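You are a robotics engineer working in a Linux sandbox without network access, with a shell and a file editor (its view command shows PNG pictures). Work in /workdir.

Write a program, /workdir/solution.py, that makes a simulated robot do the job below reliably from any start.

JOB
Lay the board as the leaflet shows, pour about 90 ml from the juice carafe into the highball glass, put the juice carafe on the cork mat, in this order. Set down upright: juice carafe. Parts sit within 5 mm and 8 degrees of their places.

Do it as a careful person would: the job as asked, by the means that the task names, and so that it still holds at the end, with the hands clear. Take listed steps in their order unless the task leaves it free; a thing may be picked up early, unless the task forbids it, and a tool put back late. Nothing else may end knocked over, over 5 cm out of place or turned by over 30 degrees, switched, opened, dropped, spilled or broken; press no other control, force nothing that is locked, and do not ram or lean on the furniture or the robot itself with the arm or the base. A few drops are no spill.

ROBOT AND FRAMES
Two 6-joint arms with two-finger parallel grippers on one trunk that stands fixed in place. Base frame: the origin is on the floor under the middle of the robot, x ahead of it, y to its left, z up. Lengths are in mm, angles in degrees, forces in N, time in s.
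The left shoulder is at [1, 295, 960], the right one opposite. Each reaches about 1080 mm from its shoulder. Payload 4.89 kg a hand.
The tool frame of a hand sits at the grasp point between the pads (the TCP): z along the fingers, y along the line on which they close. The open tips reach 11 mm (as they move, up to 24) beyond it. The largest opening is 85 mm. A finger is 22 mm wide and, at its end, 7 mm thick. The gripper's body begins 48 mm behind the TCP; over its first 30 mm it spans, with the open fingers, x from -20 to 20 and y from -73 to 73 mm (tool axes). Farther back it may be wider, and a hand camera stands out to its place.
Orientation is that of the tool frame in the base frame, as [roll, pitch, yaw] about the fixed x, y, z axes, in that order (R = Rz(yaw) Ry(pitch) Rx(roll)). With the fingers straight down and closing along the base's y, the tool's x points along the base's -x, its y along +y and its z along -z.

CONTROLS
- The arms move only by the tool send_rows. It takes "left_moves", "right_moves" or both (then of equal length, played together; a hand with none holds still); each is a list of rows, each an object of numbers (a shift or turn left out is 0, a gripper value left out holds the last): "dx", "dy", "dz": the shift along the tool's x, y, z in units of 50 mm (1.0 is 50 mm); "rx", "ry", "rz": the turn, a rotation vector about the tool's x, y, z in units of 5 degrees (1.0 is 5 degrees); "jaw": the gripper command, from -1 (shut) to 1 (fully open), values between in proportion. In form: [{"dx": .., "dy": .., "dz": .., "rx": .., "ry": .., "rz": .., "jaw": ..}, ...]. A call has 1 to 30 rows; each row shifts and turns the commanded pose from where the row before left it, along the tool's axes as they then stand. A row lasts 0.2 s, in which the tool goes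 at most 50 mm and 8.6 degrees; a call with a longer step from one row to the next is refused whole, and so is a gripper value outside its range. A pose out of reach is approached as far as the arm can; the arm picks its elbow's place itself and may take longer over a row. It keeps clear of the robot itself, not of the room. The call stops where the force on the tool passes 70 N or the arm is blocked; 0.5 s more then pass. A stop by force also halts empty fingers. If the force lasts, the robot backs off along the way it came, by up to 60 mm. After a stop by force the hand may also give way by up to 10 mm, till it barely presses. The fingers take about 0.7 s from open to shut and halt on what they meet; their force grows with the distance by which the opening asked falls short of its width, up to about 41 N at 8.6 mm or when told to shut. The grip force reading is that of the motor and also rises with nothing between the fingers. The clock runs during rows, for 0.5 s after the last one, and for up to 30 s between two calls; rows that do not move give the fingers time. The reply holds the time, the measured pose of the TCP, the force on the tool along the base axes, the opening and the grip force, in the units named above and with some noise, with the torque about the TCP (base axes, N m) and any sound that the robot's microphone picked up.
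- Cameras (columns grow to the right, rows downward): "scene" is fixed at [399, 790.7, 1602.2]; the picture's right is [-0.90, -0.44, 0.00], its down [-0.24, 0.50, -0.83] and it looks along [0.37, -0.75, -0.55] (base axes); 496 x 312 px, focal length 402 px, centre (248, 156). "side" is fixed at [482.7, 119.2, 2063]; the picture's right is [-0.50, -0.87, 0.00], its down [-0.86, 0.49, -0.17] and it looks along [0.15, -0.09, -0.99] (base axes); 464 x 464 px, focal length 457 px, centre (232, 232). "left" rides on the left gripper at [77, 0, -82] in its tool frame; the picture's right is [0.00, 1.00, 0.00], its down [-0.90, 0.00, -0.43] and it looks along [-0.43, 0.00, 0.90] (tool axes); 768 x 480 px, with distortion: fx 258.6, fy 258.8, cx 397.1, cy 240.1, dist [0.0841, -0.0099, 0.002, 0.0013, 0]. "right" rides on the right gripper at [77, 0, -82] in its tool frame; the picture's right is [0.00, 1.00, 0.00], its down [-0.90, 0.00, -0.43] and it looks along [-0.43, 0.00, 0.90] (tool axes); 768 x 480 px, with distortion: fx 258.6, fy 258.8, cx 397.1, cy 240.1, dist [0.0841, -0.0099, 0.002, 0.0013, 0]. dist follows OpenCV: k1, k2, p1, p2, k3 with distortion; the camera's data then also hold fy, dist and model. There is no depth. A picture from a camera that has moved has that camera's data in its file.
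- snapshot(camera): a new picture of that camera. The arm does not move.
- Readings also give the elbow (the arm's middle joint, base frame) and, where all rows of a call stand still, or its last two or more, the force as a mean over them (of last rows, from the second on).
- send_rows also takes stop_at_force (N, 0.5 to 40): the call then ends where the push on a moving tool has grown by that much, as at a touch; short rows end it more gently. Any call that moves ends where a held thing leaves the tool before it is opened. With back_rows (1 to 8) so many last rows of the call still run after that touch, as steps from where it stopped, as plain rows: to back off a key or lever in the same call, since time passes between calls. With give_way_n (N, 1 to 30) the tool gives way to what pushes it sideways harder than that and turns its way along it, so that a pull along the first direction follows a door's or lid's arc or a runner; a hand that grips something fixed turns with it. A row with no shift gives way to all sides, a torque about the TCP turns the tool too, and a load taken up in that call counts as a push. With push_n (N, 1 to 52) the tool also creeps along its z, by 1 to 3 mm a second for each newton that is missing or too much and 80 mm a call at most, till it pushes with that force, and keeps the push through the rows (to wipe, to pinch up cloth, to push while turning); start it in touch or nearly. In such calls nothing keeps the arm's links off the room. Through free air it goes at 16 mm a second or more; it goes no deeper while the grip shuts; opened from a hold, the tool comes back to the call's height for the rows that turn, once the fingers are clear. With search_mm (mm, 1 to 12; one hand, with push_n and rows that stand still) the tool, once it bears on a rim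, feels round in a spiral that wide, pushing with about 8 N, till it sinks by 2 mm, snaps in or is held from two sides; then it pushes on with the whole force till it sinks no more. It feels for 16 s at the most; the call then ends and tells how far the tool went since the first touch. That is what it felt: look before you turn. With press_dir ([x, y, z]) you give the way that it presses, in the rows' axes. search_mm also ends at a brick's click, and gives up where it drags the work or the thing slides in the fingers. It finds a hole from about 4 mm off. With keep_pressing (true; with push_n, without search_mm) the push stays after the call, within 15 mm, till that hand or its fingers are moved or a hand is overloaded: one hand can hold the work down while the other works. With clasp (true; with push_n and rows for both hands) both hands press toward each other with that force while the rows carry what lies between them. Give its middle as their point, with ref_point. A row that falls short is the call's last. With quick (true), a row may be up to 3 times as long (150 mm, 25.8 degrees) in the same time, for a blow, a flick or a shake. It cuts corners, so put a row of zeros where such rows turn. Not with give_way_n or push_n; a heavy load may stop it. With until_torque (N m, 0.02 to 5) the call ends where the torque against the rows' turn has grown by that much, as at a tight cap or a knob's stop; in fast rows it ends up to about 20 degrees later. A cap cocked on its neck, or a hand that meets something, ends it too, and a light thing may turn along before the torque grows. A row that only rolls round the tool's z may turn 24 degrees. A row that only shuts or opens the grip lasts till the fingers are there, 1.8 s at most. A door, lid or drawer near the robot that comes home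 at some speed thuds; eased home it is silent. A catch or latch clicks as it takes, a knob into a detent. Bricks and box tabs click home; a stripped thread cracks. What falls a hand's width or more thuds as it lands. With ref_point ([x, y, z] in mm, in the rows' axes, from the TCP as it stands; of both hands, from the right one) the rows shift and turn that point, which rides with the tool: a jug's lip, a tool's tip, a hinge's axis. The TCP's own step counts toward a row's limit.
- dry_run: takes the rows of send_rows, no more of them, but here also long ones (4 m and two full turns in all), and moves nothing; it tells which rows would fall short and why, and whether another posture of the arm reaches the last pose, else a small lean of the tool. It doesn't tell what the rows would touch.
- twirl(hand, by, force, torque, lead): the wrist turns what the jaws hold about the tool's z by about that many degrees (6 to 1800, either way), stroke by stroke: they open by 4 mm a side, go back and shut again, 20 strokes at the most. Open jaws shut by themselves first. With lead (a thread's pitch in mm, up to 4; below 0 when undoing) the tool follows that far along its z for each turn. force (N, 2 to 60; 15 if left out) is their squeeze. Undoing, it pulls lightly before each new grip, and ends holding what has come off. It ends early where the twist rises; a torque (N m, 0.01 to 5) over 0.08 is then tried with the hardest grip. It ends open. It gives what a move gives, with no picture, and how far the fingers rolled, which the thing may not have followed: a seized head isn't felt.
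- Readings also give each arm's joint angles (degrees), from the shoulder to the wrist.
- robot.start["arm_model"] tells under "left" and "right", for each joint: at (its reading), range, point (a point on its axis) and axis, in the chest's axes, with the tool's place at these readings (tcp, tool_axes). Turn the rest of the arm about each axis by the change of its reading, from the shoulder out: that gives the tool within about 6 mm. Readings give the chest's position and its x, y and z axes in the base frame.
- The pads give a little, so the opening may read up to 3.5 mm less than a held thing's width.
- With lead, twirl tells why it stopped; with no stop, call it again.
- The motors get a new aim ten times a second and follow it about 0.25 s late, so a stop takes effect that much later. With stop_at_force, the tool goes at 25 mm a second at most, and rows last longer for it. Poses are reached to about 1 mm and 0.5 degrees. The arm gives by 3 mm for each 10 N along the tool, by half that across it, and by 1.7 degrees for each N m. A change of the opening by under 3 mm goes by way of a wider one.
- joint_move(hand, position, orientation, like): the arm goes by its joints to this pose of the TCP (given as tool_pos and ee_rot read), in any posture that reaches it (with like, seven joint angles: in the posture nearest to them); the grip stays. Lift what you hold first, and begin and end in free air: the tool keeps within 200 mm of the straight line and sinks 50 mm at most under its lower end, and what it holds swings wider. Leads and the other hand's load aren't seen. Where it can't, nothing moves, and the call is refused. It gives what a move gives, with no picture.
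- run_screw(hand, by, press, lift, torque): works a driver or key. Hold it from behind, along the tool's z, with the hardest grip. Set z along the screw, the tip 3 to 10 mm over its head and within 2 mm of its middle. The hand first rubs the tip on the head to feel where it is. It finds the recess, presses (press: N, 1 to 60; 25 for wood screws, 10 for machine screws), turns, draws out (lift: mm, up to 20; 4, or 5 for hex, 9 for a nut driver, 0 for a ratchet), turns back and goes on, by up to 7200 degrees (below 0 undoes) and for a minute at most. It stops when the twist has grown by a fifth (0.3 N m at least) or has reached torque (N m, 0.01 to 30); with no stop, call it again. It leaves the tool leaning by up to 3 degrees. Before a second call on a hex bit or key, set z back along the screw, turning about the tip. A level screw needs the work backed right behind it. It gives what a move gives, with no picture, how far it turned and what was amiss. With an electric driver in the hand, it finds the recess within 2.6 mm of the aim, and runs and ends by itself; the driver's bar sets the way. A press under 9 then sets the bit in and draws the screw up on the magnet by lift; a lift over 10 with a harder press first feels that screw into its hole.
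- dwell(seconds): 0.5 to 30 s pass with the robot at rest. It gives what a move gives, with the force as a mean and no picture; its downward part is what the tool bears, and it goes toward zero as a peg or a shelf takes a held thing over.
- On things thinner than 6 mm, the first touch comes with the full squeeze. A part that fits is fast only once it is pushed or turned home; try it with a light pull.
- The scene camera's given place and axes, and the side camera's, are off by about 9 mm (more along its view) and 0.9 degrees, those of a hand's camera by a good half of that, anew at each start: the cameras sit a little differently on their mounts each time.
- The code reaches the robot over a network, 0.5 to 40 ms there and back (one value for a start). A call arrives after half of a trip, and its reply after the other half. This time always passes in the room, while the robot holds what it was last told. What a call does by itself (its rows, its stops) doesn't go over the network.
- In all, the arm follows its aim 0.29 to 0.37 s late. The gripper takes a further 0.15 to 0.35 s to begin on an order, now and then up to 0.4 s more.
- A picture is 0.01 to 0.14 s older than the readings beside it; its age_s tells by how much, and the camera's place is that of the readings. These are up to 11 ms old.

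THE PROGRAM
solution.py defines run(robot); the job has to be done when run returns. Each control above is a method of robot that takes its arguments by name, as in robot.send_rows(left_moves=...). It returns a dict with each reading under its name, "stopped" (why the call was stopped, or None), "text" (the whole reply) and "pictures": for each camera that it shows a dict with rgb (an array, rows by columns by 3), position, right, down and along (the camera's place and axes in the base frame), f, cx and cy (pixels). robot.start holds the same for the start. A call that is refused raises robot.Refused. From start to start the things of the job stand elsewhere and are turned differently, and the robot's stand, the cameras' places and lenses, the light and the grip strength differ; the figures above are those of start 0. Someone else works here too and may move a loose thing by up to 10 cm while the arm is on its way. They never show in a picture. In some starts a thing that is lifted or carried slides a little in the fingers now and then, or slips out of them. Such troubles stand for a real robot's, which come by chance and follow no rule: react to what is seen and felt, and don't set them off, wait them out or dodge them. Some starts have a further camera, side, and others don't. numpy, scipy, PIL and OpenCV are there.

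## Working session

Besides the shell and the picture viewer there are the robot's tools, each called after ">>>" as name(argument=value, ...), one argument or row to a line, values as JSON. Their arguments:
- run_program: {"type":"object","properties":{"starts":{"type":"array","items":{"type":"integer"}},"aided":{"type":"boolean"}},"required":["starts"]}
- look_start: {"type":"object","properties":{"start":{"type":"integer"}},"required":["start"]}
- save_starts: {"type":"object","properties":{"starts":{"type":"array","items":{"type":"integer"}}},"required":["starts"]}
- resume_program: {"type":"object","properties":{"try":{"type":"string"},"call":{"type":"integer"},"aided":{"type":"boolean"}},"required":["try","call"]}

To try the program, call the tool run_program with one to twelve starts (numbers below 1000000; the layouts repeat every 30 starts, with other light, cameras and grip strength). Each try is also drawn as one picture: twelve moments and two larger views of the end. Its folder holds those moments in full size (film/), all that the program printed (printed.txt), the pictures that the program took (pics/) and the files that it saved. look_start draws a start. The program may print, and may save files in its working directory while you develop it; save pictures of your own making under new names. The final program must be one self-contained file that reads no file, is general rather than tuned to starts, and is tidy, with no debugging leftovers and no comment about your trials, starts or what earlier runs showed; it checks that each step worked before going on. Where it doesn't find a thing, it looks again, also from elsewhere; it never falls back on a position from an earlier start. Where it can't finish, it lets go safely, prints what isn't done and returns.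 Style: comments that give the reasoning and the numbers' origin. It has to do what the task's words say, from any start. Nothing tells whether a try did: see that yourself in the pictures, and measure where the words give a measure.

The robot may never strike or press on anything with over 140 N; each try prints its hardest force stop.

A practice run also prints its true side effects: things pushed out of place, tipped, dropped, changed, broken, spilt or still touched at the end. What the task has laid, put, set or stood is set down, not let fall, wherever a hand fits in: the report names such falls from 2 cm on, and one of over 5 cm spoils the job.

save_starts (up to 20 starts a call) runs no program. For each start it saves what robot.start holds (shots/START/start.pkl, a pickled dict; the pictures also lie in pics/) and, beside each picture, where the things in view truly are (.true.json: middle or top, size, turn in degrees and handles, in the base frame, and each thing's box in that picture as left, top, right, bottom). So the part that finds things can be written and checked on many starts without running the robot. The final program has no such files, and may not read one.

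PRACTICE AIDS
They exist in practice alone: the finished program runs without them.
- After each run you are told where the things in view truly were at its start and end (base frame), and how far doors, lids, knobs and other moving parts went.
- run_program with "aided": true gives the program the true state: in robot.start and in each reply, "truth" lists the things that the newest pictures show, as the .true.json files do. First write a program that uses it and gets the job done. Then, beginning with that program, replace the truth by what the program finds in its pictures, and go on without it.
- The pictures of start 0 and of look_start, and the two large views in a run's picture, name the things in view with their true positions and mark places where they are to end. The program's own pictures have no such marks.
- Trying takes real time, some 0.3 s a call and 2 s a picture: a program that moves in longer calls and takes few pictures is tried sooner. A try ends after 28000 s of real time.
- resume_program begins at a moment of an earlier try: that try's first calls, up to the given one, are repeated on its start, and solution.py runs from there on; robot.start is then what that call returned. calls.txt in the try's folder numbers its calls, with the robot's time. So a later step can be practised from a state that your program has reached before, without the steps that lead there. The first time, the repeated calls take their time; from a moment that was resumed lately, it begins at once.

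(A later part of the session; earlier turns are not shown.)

>>> run_program(
  starts=[68,69,70,72,74,75,77,78,79,80,82,83],
  aided=true,
)

```text
start 68: the program ran to its end; ended at 693 s after 362 calls; force stops 0; side effects: none; picture: runs/016_start68/film.png
truly, at the start (base frame, mm): serving board middle [686.0, -32.0, 956.0], turned 179.0 degrees; highball glass middle [457.0, -182.0, 1017.0], turned 109.0 degrees; large ice cube middle [653.0, 259.0, 959.0], turned 75.0 degrees; large ice cube middle [681.0, 140.0, 959.0], turned 115.0 degrees; large ice cube middle [915.0, 106.0, 959.0], turned 37.0 degrees; large ice cube middle [887.0, 245.0, 959.0], turned -136.0 degrees; notched orange wedge middle [789.0, 123.0, 983.0], turned -59.0 degrees; almond ramekin middle [703.0, -148.0, 962.0], turned 173.0 degrees; copper straw middle [853.0, -18.0, 965.0], turned -99.0 degrees; juice carafe middle [833.0, -198.0, 1018.0], turned 164.0 degrees; cork mat top [720.0, -260.0, 950.0], turned -90.0 degrees; rocks glass middle [510.0, 110.0, 1002.0], turned -79.0 degrees
truly, at the end (base frame, mm): serving board middle [686.0, -32.0, 956.0], turned 179.0 degrees; highball glass middle [737.0, -48.0, 1032.0], turned 62.0 degrees; large ice cube middle [737.0, -49.0, 1014.0], turned 30.0 degrees; large ice cube middle [739.0, -48.0, 986.0], turned 105.0 degrees; large ice cube middle [737.0, -50.0, 1070.0], turned 15.0 degrees; large ice cube middle [736.0, -48.0, 1042.0], turned -165.0 degrees; notched orange wedge middle [764.0, -49.0, 1103.0], turned -1.0 degrees; almond ramekin middle [623.0, -45.0, 977.0], turned 171.0 degrees; copper straw middle [687.0, 14.0, 964.0], turned -1.0 degrees; juice carafe middle [719.0, -259.0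, 1023.0], turned -152.0 degrees; cork mat top [720.0, -260.0, 950.0], turned -90.0 degrees
[77] Once more: the glass did not show where it had been.
[92] Once more: the cube did not show where it had been.
[331] Poured 99 ml.
[351] Once more: the carafe did not show where it had been.
[362] All steps are done.
real 1483 cpu 139 sim 693 calls 363

start 69: the program ran to its end; ended at 1401 s after 1038 calls; force stops 0; side effects: dr almonds is still touched; picture: runs/016_start69/film.png
truly, at the start (base frame, mm): serving board middle [723.0, -136.0, 956.0], turned -77.0 degrees; highball glass middle [555.0, -328.0, 1017.0], turned 5.0 degrees; large ice cube middle [820.0, 303.0, 963.0], turned -89.0 degrees; large ice cube middle [656.0, 120.0, 959.0], turned 98.0 degrees; large ice cube middle [813.0, 252.0, 963.0], turned -96.0 degrees; large ice cube middle [643.0, 271.0, 959.0], turned 113.0 degrees; notched orange wedge middle [791.0, 64.0, 983.0], turned -118.0 degrees; almond ramekin middle [568.0, -215.0, 962.0], turned 115.0 degrees; copper straw middle [894.0, -55.0, 965.0], turned -72.0 degrees; juice carafe middle [884.0, -220.0, 1018.0], turned 105.0 degrees; cork mat top [720.0, -360.0, 950.0], turned -90.0 degrees; rocks glass middle [510.0, 10.0, 1002.0], turned -79.0 degrees
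truly, at the end (base frame, mm): serving board middle [723.0, -136.0, 956.0], turned -77.0 degrees; highball glass middle [727.0, -83.0, 1032.0], turned 3.0 degrees; large ice cube middle [727.0, -84.0, 1070.0], turned -63.0 degrees; large ice cube middle [725.0, -78.0, 986.0], turned 72.0 degrees; large ice cube middle [727.0, -84.0, 1042.0], turned -60.0 degrees; large ice cube middle [730.0, -90.0, 1014.0], turned 119.0 degrees; notched orange wedge middle [721.0, -56.0, 1103.0], turned -77.0 degrees; almond ramekin middle [758.0, -190.0, 991.0], turned 98.0 degrees; copper straw middle [894.0, -55.0, 965.0], turned -72.0 degrees; juice carafe middle [884.0, -220.0, 1018.0], turned 105.0 degrees; cork mat top [720.0, -360.0, 950.0], turned -90.0 degrees; cork mat middle [720.0, -360.0, 948.0], turned -90.0 degrees; straw rest middle [894.0, -55.0, 955.0], turned -72.0 degrees; garnish cup middle [802.0, 86.0, 965.0], turned -118.0 degrees; drink leaflet middle [1054.0, -74.0, 1078.0], turned -92.0 degrees; rocks glass middle [510.0, 10.0, 1002.0], turned -79.0 degrees
[172] Once more: the glass did not show where it had been.
[283] Once more: the ramekin ended 12 mm over its place.
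[373] Once more: the ramekin ended 12 mm over its place.
[463] Once more: the ramekin ended 12 mm over its place.
[553] Once more: the ramekin ended 12 mm over its place.
[643] Once more: the ramekin ended 12 mm over its place.
[733] Once more: the ramekin ended 12 mm over its place.
[823] Once more: the ramekin ended 12 mm over its place.
[913] Once more: the ramekin ended 12 mm over its place.
[1003] Once more: the ramekin ended 11 mm over its place.
real 2314 cpu 156 sim 1401 calls 1039

start 70: the program ran to its end; ended at 1343 s after 1095 calls; force stops 0; side effects: dr almonds is still touched; picture: runs/016_start70/film.png
truly, at the start (base frame, mm): serving board middle [734.0, -45.0, 956.0], turned -70.0 degrees; highball glass middle [539.0, -308.0, 1017.0], turned -30.0 degrees; large ice cube middle [763.0, 135.0, 959.0], turned 116.0 degrees; large ice cube middle [682.0, 152.0, 959.0], turned -122.0 degrees; large ice cube middle [667.0, 218.0, 959.0], turned -38.0 degrees; large ice cube middle [722.0, 405.0, 963.0], turned -165.0 degrees; notched orange wedge middle [845.0, 190.0, 983.0], turned -111.0 degrees; almond ramekin middle [536.0, -186.0, 962.0], turned -118.0 degrees; copper straw middle [882.0, -84.0, 965.0], turned -87.0 degrees; juice carafe middle [842.0, -276.0, 1018.0], turned 132.0 degrees; cork mat top [720.0, -260.0, 950.0], turned -90.0 degrees; rocks glass middle [510.0, 110.0, 1002.0], turned -79.0 degrees
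truly, at the end (base frame, mm): serving board middle [734.0, -45.0, 956.0], turned -70.0 degrees; highball glass middle [734.0, 10.0, 1032.0], turned -56.0 degrees; large ice cube middle [736.0, 11.0, 1042.0], turned 94.0 degrees; large ice cube middle [739.0, 13.0, 986.0], turned -135.0 degrees; large ice cube middle [731.0, 6.0, 1014.0], turned -80.0 degrees; large ice cube middle [735.0, 13.0, 1070.0], turned 110.0 degrees; notched orange wedge middle [724.0, 36.0, 1103.0], turned 108.0 degrees; almond ramekin middle [778.0, -93.0, 1012.0], turned -116.0 degrees; copper straw middle [882.0, -84.0, 965.0], turned -87.0 degrees; juice carafe middle [842.0, -276.0, 1018.0], turned 132.0 degrees; cork mat top [720.0, -260.0, 950.0], turned -90.0 degrees; straw rest middle [882.0, -84.0, 955.0], turned -87.0 degrees; cork mat middle [720.0, -260.0, 948.0], turned -90.0 degrees; drink leaflet middle [1035.0, 51.0, 1078.0], turned -89.0 degrees; garnish cup middle [855.0, 213.0, 965.0], turned -111.0 degrees; rocks glass middle [510.0, 110.0, 1002.0], turned -79.0 degrees
[69] Once more: the board did not show where it had been.
[285] Once more: the ramekin ended 12 mm over its place.
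[375] Once more: the ramekin ended 12 mm over its place.
[465] Once more: the ramekin ended 12 mm over its place.
[555] Once more: the ramekin ended 12 mm over its place.
[645] Once more: the ramekin ended 12 mm over its place.
[735] Once more: the ramekin ended 12 mm over its place.
[825] Once more: the ramekin ended 12 mm over its place.
[915] Once more: the ramekin ended 12 mm over its place.
[1005] Once more: the ramekin ended 12 mm over its place.
[1095] Once more: the ramekin ended 13 mm over its place.
real 2453 cpu 159 sim 1343 calls 1096

start 72: the program ran to its end; ended at 311 s after 144 calls; force stops 0; side effects: none; picture: runs/016_start72/film.png
truly, at the start (base frame, mm): serving board middle [704.0, -60.0, 956.0], turned 174.0 degrees; highball glass middle [561.0, -276.0, 1017.0], turned 143.0 degrees; large ice cube middle [596.0, 268.0, 959.0], turned 150.0 degrees; large ice cube middle [847.0, 238.0, 963.0], turned -101.0 degrees; large ice cube middle [938.0, 215.0, 959.0], turned 104.0 degrees; large ice cube middle [521.0, 103.0, 959.0], turned 92.0 degrees; notched orange wedge middle [818.0, 58.0, 983.0], turned -86.0 degrees; almond ramekin middle [487.0, -169.0, 962.0], turned 138.0 degrees; copper straw middle [879.0, -83.0, 965.0], turned -104.0 degrees; juice carafe middle [731.0, -222.0, 1018.0], turned -9.0 degrees; cork mat top [720.0, -360.0, 950.0], turned -90.0 degrees; rocks glass middle [510.0, 10.0, 1002.0], turned -79.0 degrees
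truly, at the end (base frame, mm): serving board middle [704.0, -60.0, 956.0], turned 174.0 degrees; highball glass middle [752.0, -80.0, 1032.0], turned 107.0 degrees; large ice cube middle [753.0, -78.0, 1014.0], turned 84.0 degrees; large ice cube middle [847.0, 238.0, 963.0], turned -101.0 degrees; large ice cube middle [938.0, 215.0, 959.0], turned 104.0 degrees; large ice cube middle [754.0, -83.0, 986.0], turned 144.0 degrees; notched orange wedge middle [818.0, 58.0, 983.0], turned -86.0 degrees; almond ramekin middle [487.0, -169.0, 962.0], turned 138.0 degrees; copper straw middle [879.0, -83.0, 965.0], turned -104.0 degrees; juice carafe middle [731.0, -222.0, 1018.0], turned -9.0 degrees; cork mat top [720.0, -360.0, 950.0], turned -90.0 degrees; garnish cup middle [816.0, 83.0, 965.0], turned -86.0 degrees; ice pan middle [787.0, 224.0, 958.0], turned -107.0 degrees; drink leaflet middle [1031.0, -53.0, 1078.0], turned -93.0 degrees; straw rest middle [879.0, -83.0, 955.0], turned -104.0 degrees; rocks glass middle [510.0, 10.0, 1002.0], turned -79.0 degrees
[101] Once more: the cube did not show where it had been.
[135] Once more: the cube did not show where it had been.
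[136] Once more: no grip takes the cube to its place.
[137] Once more: no grip takes the cube to its place.
[138] Once more: no grip takes the cube to its place.
[139] Once more: no grip takes the cube to its place.
[140] Once more: no grip takes the cube to its place.
[141] Once more: no grip takes the cube to its place.
[142] Once more: no grip takes the cube to its place.
[143] Once more: no grip takes the cube to its place.
[144] Once more: no grip takes the cube to its place.
real 722 cpu 109 sim 311 calls 145

start 74: the program ran to its end; ended at 717 s after 348 calls; force stops 0; side effects: none; picture: runs/016_start74/film.png
truly, at the start (base frame, mm): serving board middle [765.0, -103.0, 956.0], turned -82.0 degrees; highball glass middle [489.0, -199.0, 1017.0], turned -129.0 degrees; large ice cube middle [826.0, 135.0, 959.0], turned -76.0 degrees; large ice cube middle [660.0, 190.0, 959.0], turned -82.0 degrees; large ice cube middle [620.0, 284.0, 959.0], turned -90.0 degrees; large ice cube middle [640.0, 96.0, 959.0], turned -38.0 degrees; notched orange wedge middle [758.0, 76.0, 983.0], turned -100.0 degrees; almond ramekin middle [592.0, -436.0, 962.0], turned 178.0 degrees; copper straw middle [880.0, -6.0, 965.0], turned -92.0 degrees; juice carafe middle [933.0, -376.0, 1018.0], turned -107.0 degrees; cork mat top [720.0, -360.0, 950.0], turned -90.0 degrees; rocks glass middle [510.0, 10.0, 1002.0], turned -79.0 degrees
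truly, at the end (base frame, mm): serving board middle [765.0, -103.0, 956.0], turned -82.0 degrees; highball glass middle [775.0, -49.0, 1032.0], turned -122.0 degrees; large ice cube middle [773.0, -48.0, 1070.0], turned -120.0 degrees; large ice cube middle [777.0, -50.0, 1042.0], turned -120.0 degrees; large ice cube middle [771.0, -51.0, 1014.0], turned -151.0 degrees; large ice cube middle [777.0, -47.0, 986.0], turned -45.0 degrees; notched orange wedge middle [772.0, -22.0, 1103.0], turned -82.0 degrees; almond ramekin middle [787.0, -161.0, 977.0], turned 125.0 degrees; copper straw middle [719.0, -110.0, 964.0], turned -82.0 degrees; juice carafe middle [722.0, -363.0, 1023.0], turned -137.0 degrees; cork mat top [720.0, -360.0, 950.0], turned -90.0 degrees
[79] Once more: the glass did not show where it had been.
[218] Once more: the ramekin did not show where it had been.
[268] Once more: the straw did not show where it had been.
[327] Poured 99 ml.
[348] All steps are done.
real 1467 cpu 144 sim 717 calls 349

start 75: the program ran to its end; ended at 855 s after 476 calls; force stops 0; side effects: dr juice is still touched; picture: runs/016_start75/film.png
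truly, at the start (base frame, mm): serving board middle [723.0, -119.0, 956.0], turned -55.0 degrees; highball glass middle [544.0, -356.0, 1017.0], turned 164.0 degrees; large ice cube middle [590.0, 245.0, 959.0], turned 113.0 degrees; large ice cube middle [652.0, 112.0, 959.0], turned 157.0 degrees; large ice cube middle [720.0, 104.0, 959.0], turned -152.0 degrees; large ice cube middle [614.0, 177.0, 959.0], turned -109.0 degrees; notched orange wedge middle [795.0, 61.0, 983.0], turned -85.0 degrees; almond ramekin middle [526.0, -138.0, 962.0], turned -139.0 degrees; copper straw middle [890.0, -38.0, 965.0], turned -103.0 degrees; juice carafe middle [946.0, -322.0, 1018.0], turned -175.0 degrees; cork mat top [720.0, -360.0, 950.0], turned -90.0 degrees; rocks glass middle [510.0, 10.0, 1002.0], turned -79.0 degrees
truly, at the end (base frame, mm): serving board middle [723.0, -119.0, 956.0], turned -55.0 degrees; highball glass middle [709.0, -69.0, 1032.0], turned 109.0 degrees; large ice cube middle [707.0, -64.0, 986.0], turned 64.0 degrees; large ice cube middle [711.0, -73.0, 1042.0], turned 125.0 degrees; large ice cube middle [711.0, -72.0, 1070.0], turned -145.0 degrees; large ice cube middle [708.0, -70.0, 1014.0], turned -145.0 degrees; notched orange wedge middle [693.0, -46.0, 1103.0], turned 124.0 degrees; almond ramekin middle [770.0, -161.0, 977.0], turned -164.0 degrees; copper straw middle [686.0, -145.0, 964.0], turned -55.0 degrees; juice carafe middle [780.0, -150.0, 1082.0], turned -131.0 degrees; cork mat top [720.0, -360.0, 950.0], turned -90.0 degrees; straw rest middle [890.0, -38.0, 955.0], turned -103.0 degrees; cork mat middle [720.0, -360.0, 948.0], turned -90.0 degrees; garnish cup middle [793.0, 86.0, 965.0], turned -85.0 degrees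; drink leaflet middle [1039.0, -17.0, 1078.0], turned -92.0 degrees; rocks glass middle [510.0, 10.0, 1002.0], turned -79.0 degrees
[122] Once more: the cube did not show where it had been.
[137] Once more: the cube did not show where it had been.
[151] Once more: the cube did not show where it had been.
[184] Once more: the cube did not show where it had been.
[227] Once more: the glass did not show where it had been.
[337] Once more: the ramekin ended 12 mm over its place.
[373] Once more: the ramekin did not show where it had been.
[434] Poured 53 ml.
[455] Poured 67 ml.
[476] The carafe does not show well in the fingers.
[476] Poured 70 ml.
real 1971 cpu 149 sim 855 calls 477

start 77: the program ran to its end; ended at 570 s after 283 calls; force stops 0; side effects: none; picture: runs/016_start77/film.png
truly, at the start (base frame, mm): serving board middle [770.0, -5.0, 956.0], turned -97.0 degrees; highball glass middle [523.0, -218.0, 1017.0], turned 3.0 degrees; large ice cube middle [767.0, 184.0, 959.0], turned 168.0 degrees; large ice cube middle [515.0, 3.0, 959.0], turned -141.0 degrees; large ice cube middle [644.0, 146.0, 959.0], turned -56.0 degrees; large ice cube middle [550.0, 198.0, 959.0], turned 9.0 degrees; notched orange wedge middle [872.0, 213.0, 983.0], turned -89.0 degrees; almond ramekin middle [638.0, 13.0, 962.0], turned 89.0 degrees; copper straw middle [899.0, -7.0, 965.0], turned -92.0 degrees; juice carafe middle [603.0, -129.0, 1018.0], turned 81.0 degrees; cork mat top [720.0, -260.0, 950.0], turned -90.0 degrees; rocks glass middle [510.0, 110.0, 1002.0], turned -79.0 degrees
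truly, at the end (base frame, mm): serving board middle [770.0, -5.0, 956.0], turned -97.0 degrees; highball glass middle [792.0, 42.0, 1032.0], turned 55.0 degrees; large ice cube middle [786.0, 42.0, 1070.0], turned 143.0 degrees; large ice cube middle [799.0, 43.0, 986.0], turned -172.0 degrees; large ice cube middle [786.0, 42.0, 1042.0], turned -39.0 degrees; large ice cube middle [791.0, 41.0, 1014.0], turned 54.0 degrees; notched orange wedge middle [795.0, 69.0, 1103.0], turned -98.0 degrees; almond ramekin middle [778.0, -69.0, 977.0], turned 96.0 degrees; copper straw middle [724.0, -1.0, 964.0], turned -97.0 degrees; juice carafe middle [720.0, -261.0, 1023.0], turned 73.0 degrees; cork mat top [720.0, -260.0, 950.0], turned -90.0 degrees
[140] Once more: the cube did not show where it had been.
[262] Poured 96 ml.
[283] All steps are done.
real 1329 cpu 120 sim 570 calls 284

start 78: the program ran to its end; ended at 848 s after 457 calls; force stops 0; side effects: none; picture: runs/016_start78/film.png
truly, at the start (base frame, mm): serving board middle [719.0, -12.0, 956.0], turned -89.0 degrees; highball glass middle [694.0, -389.0, 1017.0], turned 140.0 degrees; large ice cube middle [635.0, 181.0, 959.0], turned 134.0 degrees; large ice cube middle [909.0, 293.0, 959.0], turned 177.0 degrees; large ice cube middle [675.0, 376.0, 963.0], turned 163.0 degrees; large ice cube middle [767.0, 367.0, 963.0], turned 64.0 degrees; notched orange wedge middle [838.0, 185.0, 983.0], turned -101.0 degrees; almond ramekin middle [546.0, -281.0, 962.0], turned -51.0 degrees; copper straw middle [859.0, 5.0, 965.0], turned -77.0 degrees; juice carafe middle [547.0, -184.0, 1018.0], turned 41.0 degrees; cork mat top [720.0, -260.0, 950.0], turned -90.0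 degrees; rocks glass middle [510.0, 110.0, 1002.0], turned -79.0 degrees
truly, at the end (base frame, mm): serving board middle [719.0, -12.0, 956.0], turned -89.0 degrees; highball glass middle [735.0, 37.0, 1032.0], turned 169.0 degrees; large ice cube middle [737.0, 40.0, 986.0], turned 123.0 degrees; large ice cube middle [732.0, 39.0, 1070.0], turned 135.0 degrees; large ice cube middle [737.0, 37.0, 1014.0], turned 121.0 degrees; large ice cube middle [727.0, 37.0, 1042.0], turned 180.0 degrees; notched orange wedge middle [734.0, 65.0, 1103.0], turned 91.0 degrees; almond ramekin middle [735.0, -74.0, 977.0], turned -68.0 degrees; copper straw middle [671.0, -14.0, 964.0], turned -90.0 degrees; juice carafe middle [716.0, -259.0, 1023.0], turned 57.0 degrees; cork mat top [720.0, -260.0, 950.0], turned -90.0 degrees
[69] Once more: the board did not show where it had been.
[136] Once more: the cube did not show where it had been.
[186] Once more: the left arm stopped on its way: stopped in row 23 (left hand): the held thing left the tool; the c
[351] Once more: the ramekin ended 11 mm over its place.
[384] Once more: the board did not show where it had been.
[436] Poured 95 ml.
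[457] All steps are done.
real 1733 cpu 154 sim 848 calls 458

start 79: the program ran to its end; ended at 673 s after 343 calls; force stops 0; side effects: none; picture: runs/016_start79/film.png
truly, at the start (base frame, mm): serving board middle [732.0, 58.0, 956.0], turned -93.0 degrees; highball glass middle [615.0, -257.0, 1017.0], turned -79.0 degrees; large ice cube middle [721.0, 262.0, 959.0], turned -94.0 degrees; large ice cube middle [861.0, 310.0, 963.0], turned 179.0 degrees; large ice cube middle [704.0, 385.0, 959.0], turned 107.0 degrees; large ice cube middle [650.0, 233.0, 959.0], turned 47.0 degrees; notched orange wedge middle [893.0, 172.0, 951.0], turned 48.0 degrees; almond ramekin middle [530.0, -111.0, 962.0], turned -63.0 degrees; copper straw middle [880.0, 35.0, 965.0], turned -92.0 degrees; juice carafe middle [822.0, -121.0, 1018.0], turned -151.0 degrees; cork mat top [720.0, -260.0, 950.0], turned -90.0 degrees; rocks glass middle [510.0, 110.0, 1002.0], turned -79.0 degrees
truly, at the end (base frame, mm): serving board middle [732.0, 58.0, 956.0], turned -93.0 degrees; highball glass middle [751.0, 108.0, 1032.0], turned -22.0 degrees; large ice cube middle [749.0, 110.0, 1014.0], turned -78.0 degrees; large ice cube middle [750.0, 108.0, 1070.0], turned 177.0 degrees; large ice cube middle [748.0, 109.0, 1042.0], turned 102.0 degrees; large ice cube middle [751.0, 105.0, 986.0], turned 27.0 degrees; notched orange wedge middle [753.0, 135.0, 1103.0], turned 87.0 degrees; almond ramekin middle [744.0, -5.0, 977.0], turned -96.0 degrees; copper straw middle [686.0, 59.0, 964.0], turned 87.0 degrees; juice carafe middle [720.0, -259.0, 1023.0], turned -99.0 degrees; cork mat top [720.0, -260.0, 950.0], turned -90.0 degrees
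[180] Once more: the wedge did not show where it had been.
[259] Once more: the board did not show where it had been.
[311] Poured 98 ml.
[331] Once more: the carafe did not show where it had been.
[343] All steps are done.
real 1531 cpu 138 sim 673 calls 344

start 80: the program ran to its end; ended at 294 s after 139 calls; force stops 0; side effects: none; picture: runs/016_start80/film.png
truly, at the start (base frame, mm): serving board middle [722.0, 35.0, 956.0], turned 15.0 degrees; highball glass middle [487.0, -307.0, 1017.0], turned -52.0 degrees; large ice cube middle [590.0, 218.0, 959.0], turned 4.0 degrees; large ice cube middle [666.0, 185.0, 959.0], turned -63.0 degrees; large ice cube middle [745.0, 177.0, 959.0], turned 145.0 degrees; large ice cube middle [910.0, 304.0, 959.0], turned -117.0 degrees; notched orange wedge middle [827.0, 190.0, 983.0], turned -97.0 degrees; almond ramekin middle [630.0, -122.0, 962.0], turned 150.0 degrees; copper straw middle [889.0, -9.0, 965.0], turned -94.0 degrees; juice carafe middle [533.0, -160.0, 1018.0], turned 114.0 degrees; cork mat top [720.0, -260.0, 950.0], turned -90.0 degrees; rocks glass middle [510.0, 110.0, 1002.0], turned -79.0 degrees
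truly, at the end (base frame, mm): serving board middle [722.0, 35.0, 956.0], turned 15.0 degrees; highball glass middle [670.0, 37.0, 1032.0], turned -64.0 degrees; large ice cube middle [670.0, 35.0, 986.0], turned -29.0 degrees; large ice cube middle [670.0, 37.0, 1014.0], turned -89.0 degrees; large ice cube middle [670.0, 37.0, 1042.0], turned 120.0 degrees; large ice cube middle [910.0, 304.0, 959.0], turned -117.0 degrees; notched orange wedge middle [827.0, 190.0, 983.0], turned -97.0 degrees; almond ramekin middle [630.0, -122.0, 962.0], turned 150.0 degrees; copper straw middle [889.0, -9.0, 965.0], turned -94.0 degrees; juice carafe middle [533.0, -160.0, 1018.0], turned 114.0 degrees; cork mat top [720.0, -260.0, 950.0], turned -90.0 degrees; rocks glass middle [510.0, 110.0, 1002.0], turned -79.0 degrees; straw rest middle [889.0, -9.0, 955.0], turned -94.0 degrees; garnish cup middle [830.0, 214.0, 965.0], turned -97.0 degrees; cork mat middle [720.0, -260.0, 948.0], turned -90.0 degrees; drink leaflet middle [1036.0, -7.0, 1078.0], turned -87.0 degrees
[129] Once more: no grip takes the cube to its place.
[130] Once more: no grip takes the cube to its place.
[131] Once more: no grip takes the cube to its place.
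[132] Once more: no grip takes the cube to its place.
[133] Once more: no grip takes the cube to its place.
[134] Once more: no grip takes the cube to its place.
[135] Once more: no grip takes the cube to its place.
[136] Once more: no grip takes the cube to its place.
[137] Once more: no grip takes the cube to its place.
[138] Once more: no grip takes the cube to its place.
[139] Once more: no grip takes the cube to its place.
real 692 cpu 96 sim 294 calls 140

start 82: the program ran to its end; ended at 783 s after 443 calls; force stops 0; side effects: none; picture: runs/016_start82/film.png
truly, at the start (base frame, mm): serving board middle [751.0, -262.0, 956.0], turned -77.0 degrees; highball glass middle [537.0, -401.0, 1017.0], turned 66.0 degrees; large ice cube middle [678.0, -76.0, 959.0], turned -5.0 degrees; large ice cube middle [725.0, 22.0, 959.0], turned 33.0 degrees; large ice cube middle [620.0, -60.0, 959.0], turned -88.0 degrees; large ice cube middle [880.0, 9.0, 959.0], turned -84.0 degrees; notched orange wedge middle [805.0, -84.0, 983.0], turned -92.0 degrees; almond ramekin middle [897.0, -480.0, 962.0], turned 156.0 degrees; copper straw middle [874.0, -141.0, 965.0], turned -88.0 degrees; juice carafe middle [555.0, -298.0, 1018.0], turned -16.0 degrees; cork mat top [720.0, -460.0, 950.0], turned -90.0 degrees; rocks glass middle [510.0, -90.0, 1002.0], turned -79.0 degrees
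truly, at the end (base frame, mm): serving board middle [751.0, -262.0, 956.0], turned -77.0 degrees; highball glass middle [755.0, -211.0, 1032.0], turned 65.0 degrees; large ice cube middle [752.0, -210.0, 1014.0], turned -3.0 degrees; large ice cube middle [758.0, -212.0, 1042.0], turned 1.0 degrees; large ice cube middle [757.0, -214.0, 986.0], turned 90.0 degrees; large ice cube middle [754.0, -210.0, 1070.0], turned -135.0 degrees; notched orange wedge middle [748.0, -185.0, 1103.0], turned 104.0 degrees; almond ramekin middle [782.0, -317.0, 977.0], turned 139.0 degrees; copper straw middle [705.0, -272.0, 964.0], turned -76.0 degrees; juice carafe middle [720.0, -460.0, 1023.0], turned -144.0 degrees; cork mat top [720.0, -460.0, 950.0], turned -90.0 degrees
[90] Once more: the glass did not show where it had been.
[115] Once more: the cube did not show where it had been.
[197] Once more: the glass did not show where it had been.
[317] Once more: the ramekin ended 11 mm over its place.
[344] Once more: the ramekin did not show where it had been.
[368] Once more: the board did not show where it had been.
[421] Poured 96 ml.
[443] All steps are done.
real 1727 cpu 140 sim 783 calls 444

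start 83: the program ran to its end; ended at 766 s after 380 calls; force stops 0; side effects: none; picture: runs/016_start83/film.png
truly, at the start (base frame, mm): serving board middle [730.0, 4.0, 956.0], turned 66.0 degrees; highball glass middle [511.0, -278.0, 1017.0], turned -169.0 degrees; large ice cube middle [908.0, 360.0, 959.0], turned 32.0 degrees; large ice cube middle [666.0, 196.0, 959.0], turned -159.0 degrees; large ice cube middle [884.0, 231.0, 959.0], turned 140.0 degrees; large ice cube middle [594.0, 223.0, 959.0], turned 34.0 degrees; notched orange wedge middle [719.0, 219.0, 951.0], turned 78.0 degrees; almond ramekin middle [511.0, -189.0, 962.0], turned 161.0 degrees; copper straw middle [905.0, -59.0, 965.0], turned -88.0 degrees; juice carafe middle [892.0, -264.0, 1018.0], turned 90.0 degrees; cork mat top [720.0, -260.0, 950.0], turned -90.0 degrees; rocks glass middle [510.0, 110.0, 1002.0], turned -79.0 degrees
truly, at the end (base frame, mm): serving board middle [730.0, 4.0, 956.0], turned 66.0 degrees; highball glass middle [694.0, -35.0, 1032.0], turned -133.0 degrees; large ice cube middle [692.0, -35.0, 1070.0], turned 6.0 degrees; large ice cube middle [693.0, -33.0, 1014.0], turned -175.0 degrees; large ice cube middle [695.0, -42.0, 1042.0], turned 94.0 degrees; large ice cube middle [694.0, -39.0, 986.0], turned -8.0 degrees; notched orange wedge middle [684.0, -60.0, 1103.0], turned 66.0 degrees; almond ramekin middle [740.0, 67.0, 977.0], turned 107.0 degrees; copper straw middle [772.0, -15.0, 964.0], turned -114.0 degrees; juice carafe middle [720.0, -261.0, 1023.0], turned 13.0 degrees; cork mat top [720.0, -260.0, 950.0], turned -90.0 degrees
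[82] Once more: the cube did not show where it had been.
[220] Once more: the glass did not show where it had been.
[258] Once more: the straw lies otherwise than the grip was chosen for.
[279] Once more: the board did not show where it had been.
[349] Poured 93 ml.
[369] Once more: the carafe did not show where it had been.
[380] All steps are done.
real 1581 cpu 150 sim 766 calls 381
```

```bash
cd /workdir; wc -l dev/parts/*; cat /tmp/find.txt 2>/dev/null | tail -40; df -h /workdir | tail -1; ls runs | tail -30
```

```text
   221 dev/parts/1_geometry.py
    87 dev/parts/2_things.py
   275 dev/parts/3_cameras.py
   345 dev/parts/4_finding.py
   227 dev/parts/5_motion.py
   205 dev/parts/6_eyes.py
   193 dev/parts/7_planning.py
   462 dev/parts/8_job.py
  2015 total
leaflet t3.1 true [51 50 51 50 49 49 49 53 48 47 49 53] false [35 37 36 32 35 37 37 36 35 35 39 36] rms [1.3 1.  0.  0.5] max [2.7 1.7 0.  1.1]
carafe t1.8 true [62 61 64 62 61 58 55 61 61 53 55 59] false [48 49 40 42 48 40 44 40 47 45 44 50] rms [0.3 0.2 0.  2.4] max [0.6 0.4 0.  5.3]
glass t2.4 true [72 62 66 63 68 67 55 57 61 68 73 62] false [15 14  0 12 10  7 19 19 17 15 21 10] rms [0.3 0.5 0.  0. ] max [0.6 1.3 0.  0. ]
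tumbler t0.6 true [44 51 51 47 45 46 46 50 47 47 43 46] false [12  9 12 14 10  9 17 14 12 13 15 10] rms [0.6 0.3 0.  0. ] max [1.1 0.4 0.  0. ]
board t5.3 true [66 69 69 68 67 68 67 68 68 68 65 68] false [ 0 42 41 41 41 41  0  0 40 42 38 43] rms [0.4 0.3 0.  0.4] max [0.6 0.5 0.  0.5]
pan t1.9 true [53 54 57 59 55 54 57 58 55 48 52 52] false [ 0  0  0  0  0 36  0  0  0 31 44  0] rms [1.2 1.9 0.  0.1] max [2.3 2.6 0.  0.3]
mat t2.0 true [81 80 79 81 81 80 80 81 80 80 77 80] false [0 0 0 0 0 0 0 0 0 0 0 0] rms [0.3 0.4 0.  0.1] max [0.6 1.1 0.  0.2]
ramekin t3.1 true [77 75 72 72 76 73 77 70 71 72 73 73] false [24 24 27 23 23 23 28 30 21 23 23 27] rms [0.4 0.4 0.  0. ] max [0.5 0.7 0.  0. ]
cup t1.9 true [37 35 50 38 47 36 47 38 49 50 32 35] false [19 16 23 16 19 14 17 20 15 21 20 22] rms [0.6 0.4 0.  0. ] max [1.3 0.8 0.  0. ]
wedge t10.8 true [66 68 62 67 46 68 34 66 72 65 70 68] false [19 15 10 19 11 10 17 13  5  6 12 16] rms [0.7 0.9 0.3 1.1] max [1.2 1.5 0.5 2.7]
straw t7.1 true [48 44 54 47 47 43 51 50 46 47 53 49] false [37  0 41 36 33 29 20 34 34 34 39 37] rms [1.4 0.4 0.  0.4] max [1.8 0.8 0.  0.7]
rest t3.3 true [67 74 75 68 67 67 71 70 70 71 66 70] false [49 52 57 44 45 45 51 47 46 50 45 48] rms [1.3 0.6 0.  0.3] max [2.3 0.8 0.  0.6]
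cube t6.3 true [35 37 40 36 24 37 21 29 36 31 25 30 29 36 36 43 39 25 41 42 38 33 38 40 32 33 27 30 30 41 40 33 36 34 36 40 32 34 27 27 41 35 32 30 28 40 24 36] false [14 11 12 10 11 14 13 12 13 12  9 17] rms [0.7 0.6 0.  4.7] max [ 1.9  2.4  0.  25.3]
/dev/vda        252G  4.0G   78G   5% /
012_start65
012_start66
012_start67
012_start71
012_start73
012_start76
012_start81
013_start60
013_start61
013_start62
013_start63
014_start60
015_start61
015_start63
015_start64
015_start66
015_start67
015_start73
016_start68
016_start69
016_start70
016_start72
016_start74
016_start75
016_start77
016_start78
016_start79
016_start80
016_start82
016_start83
```

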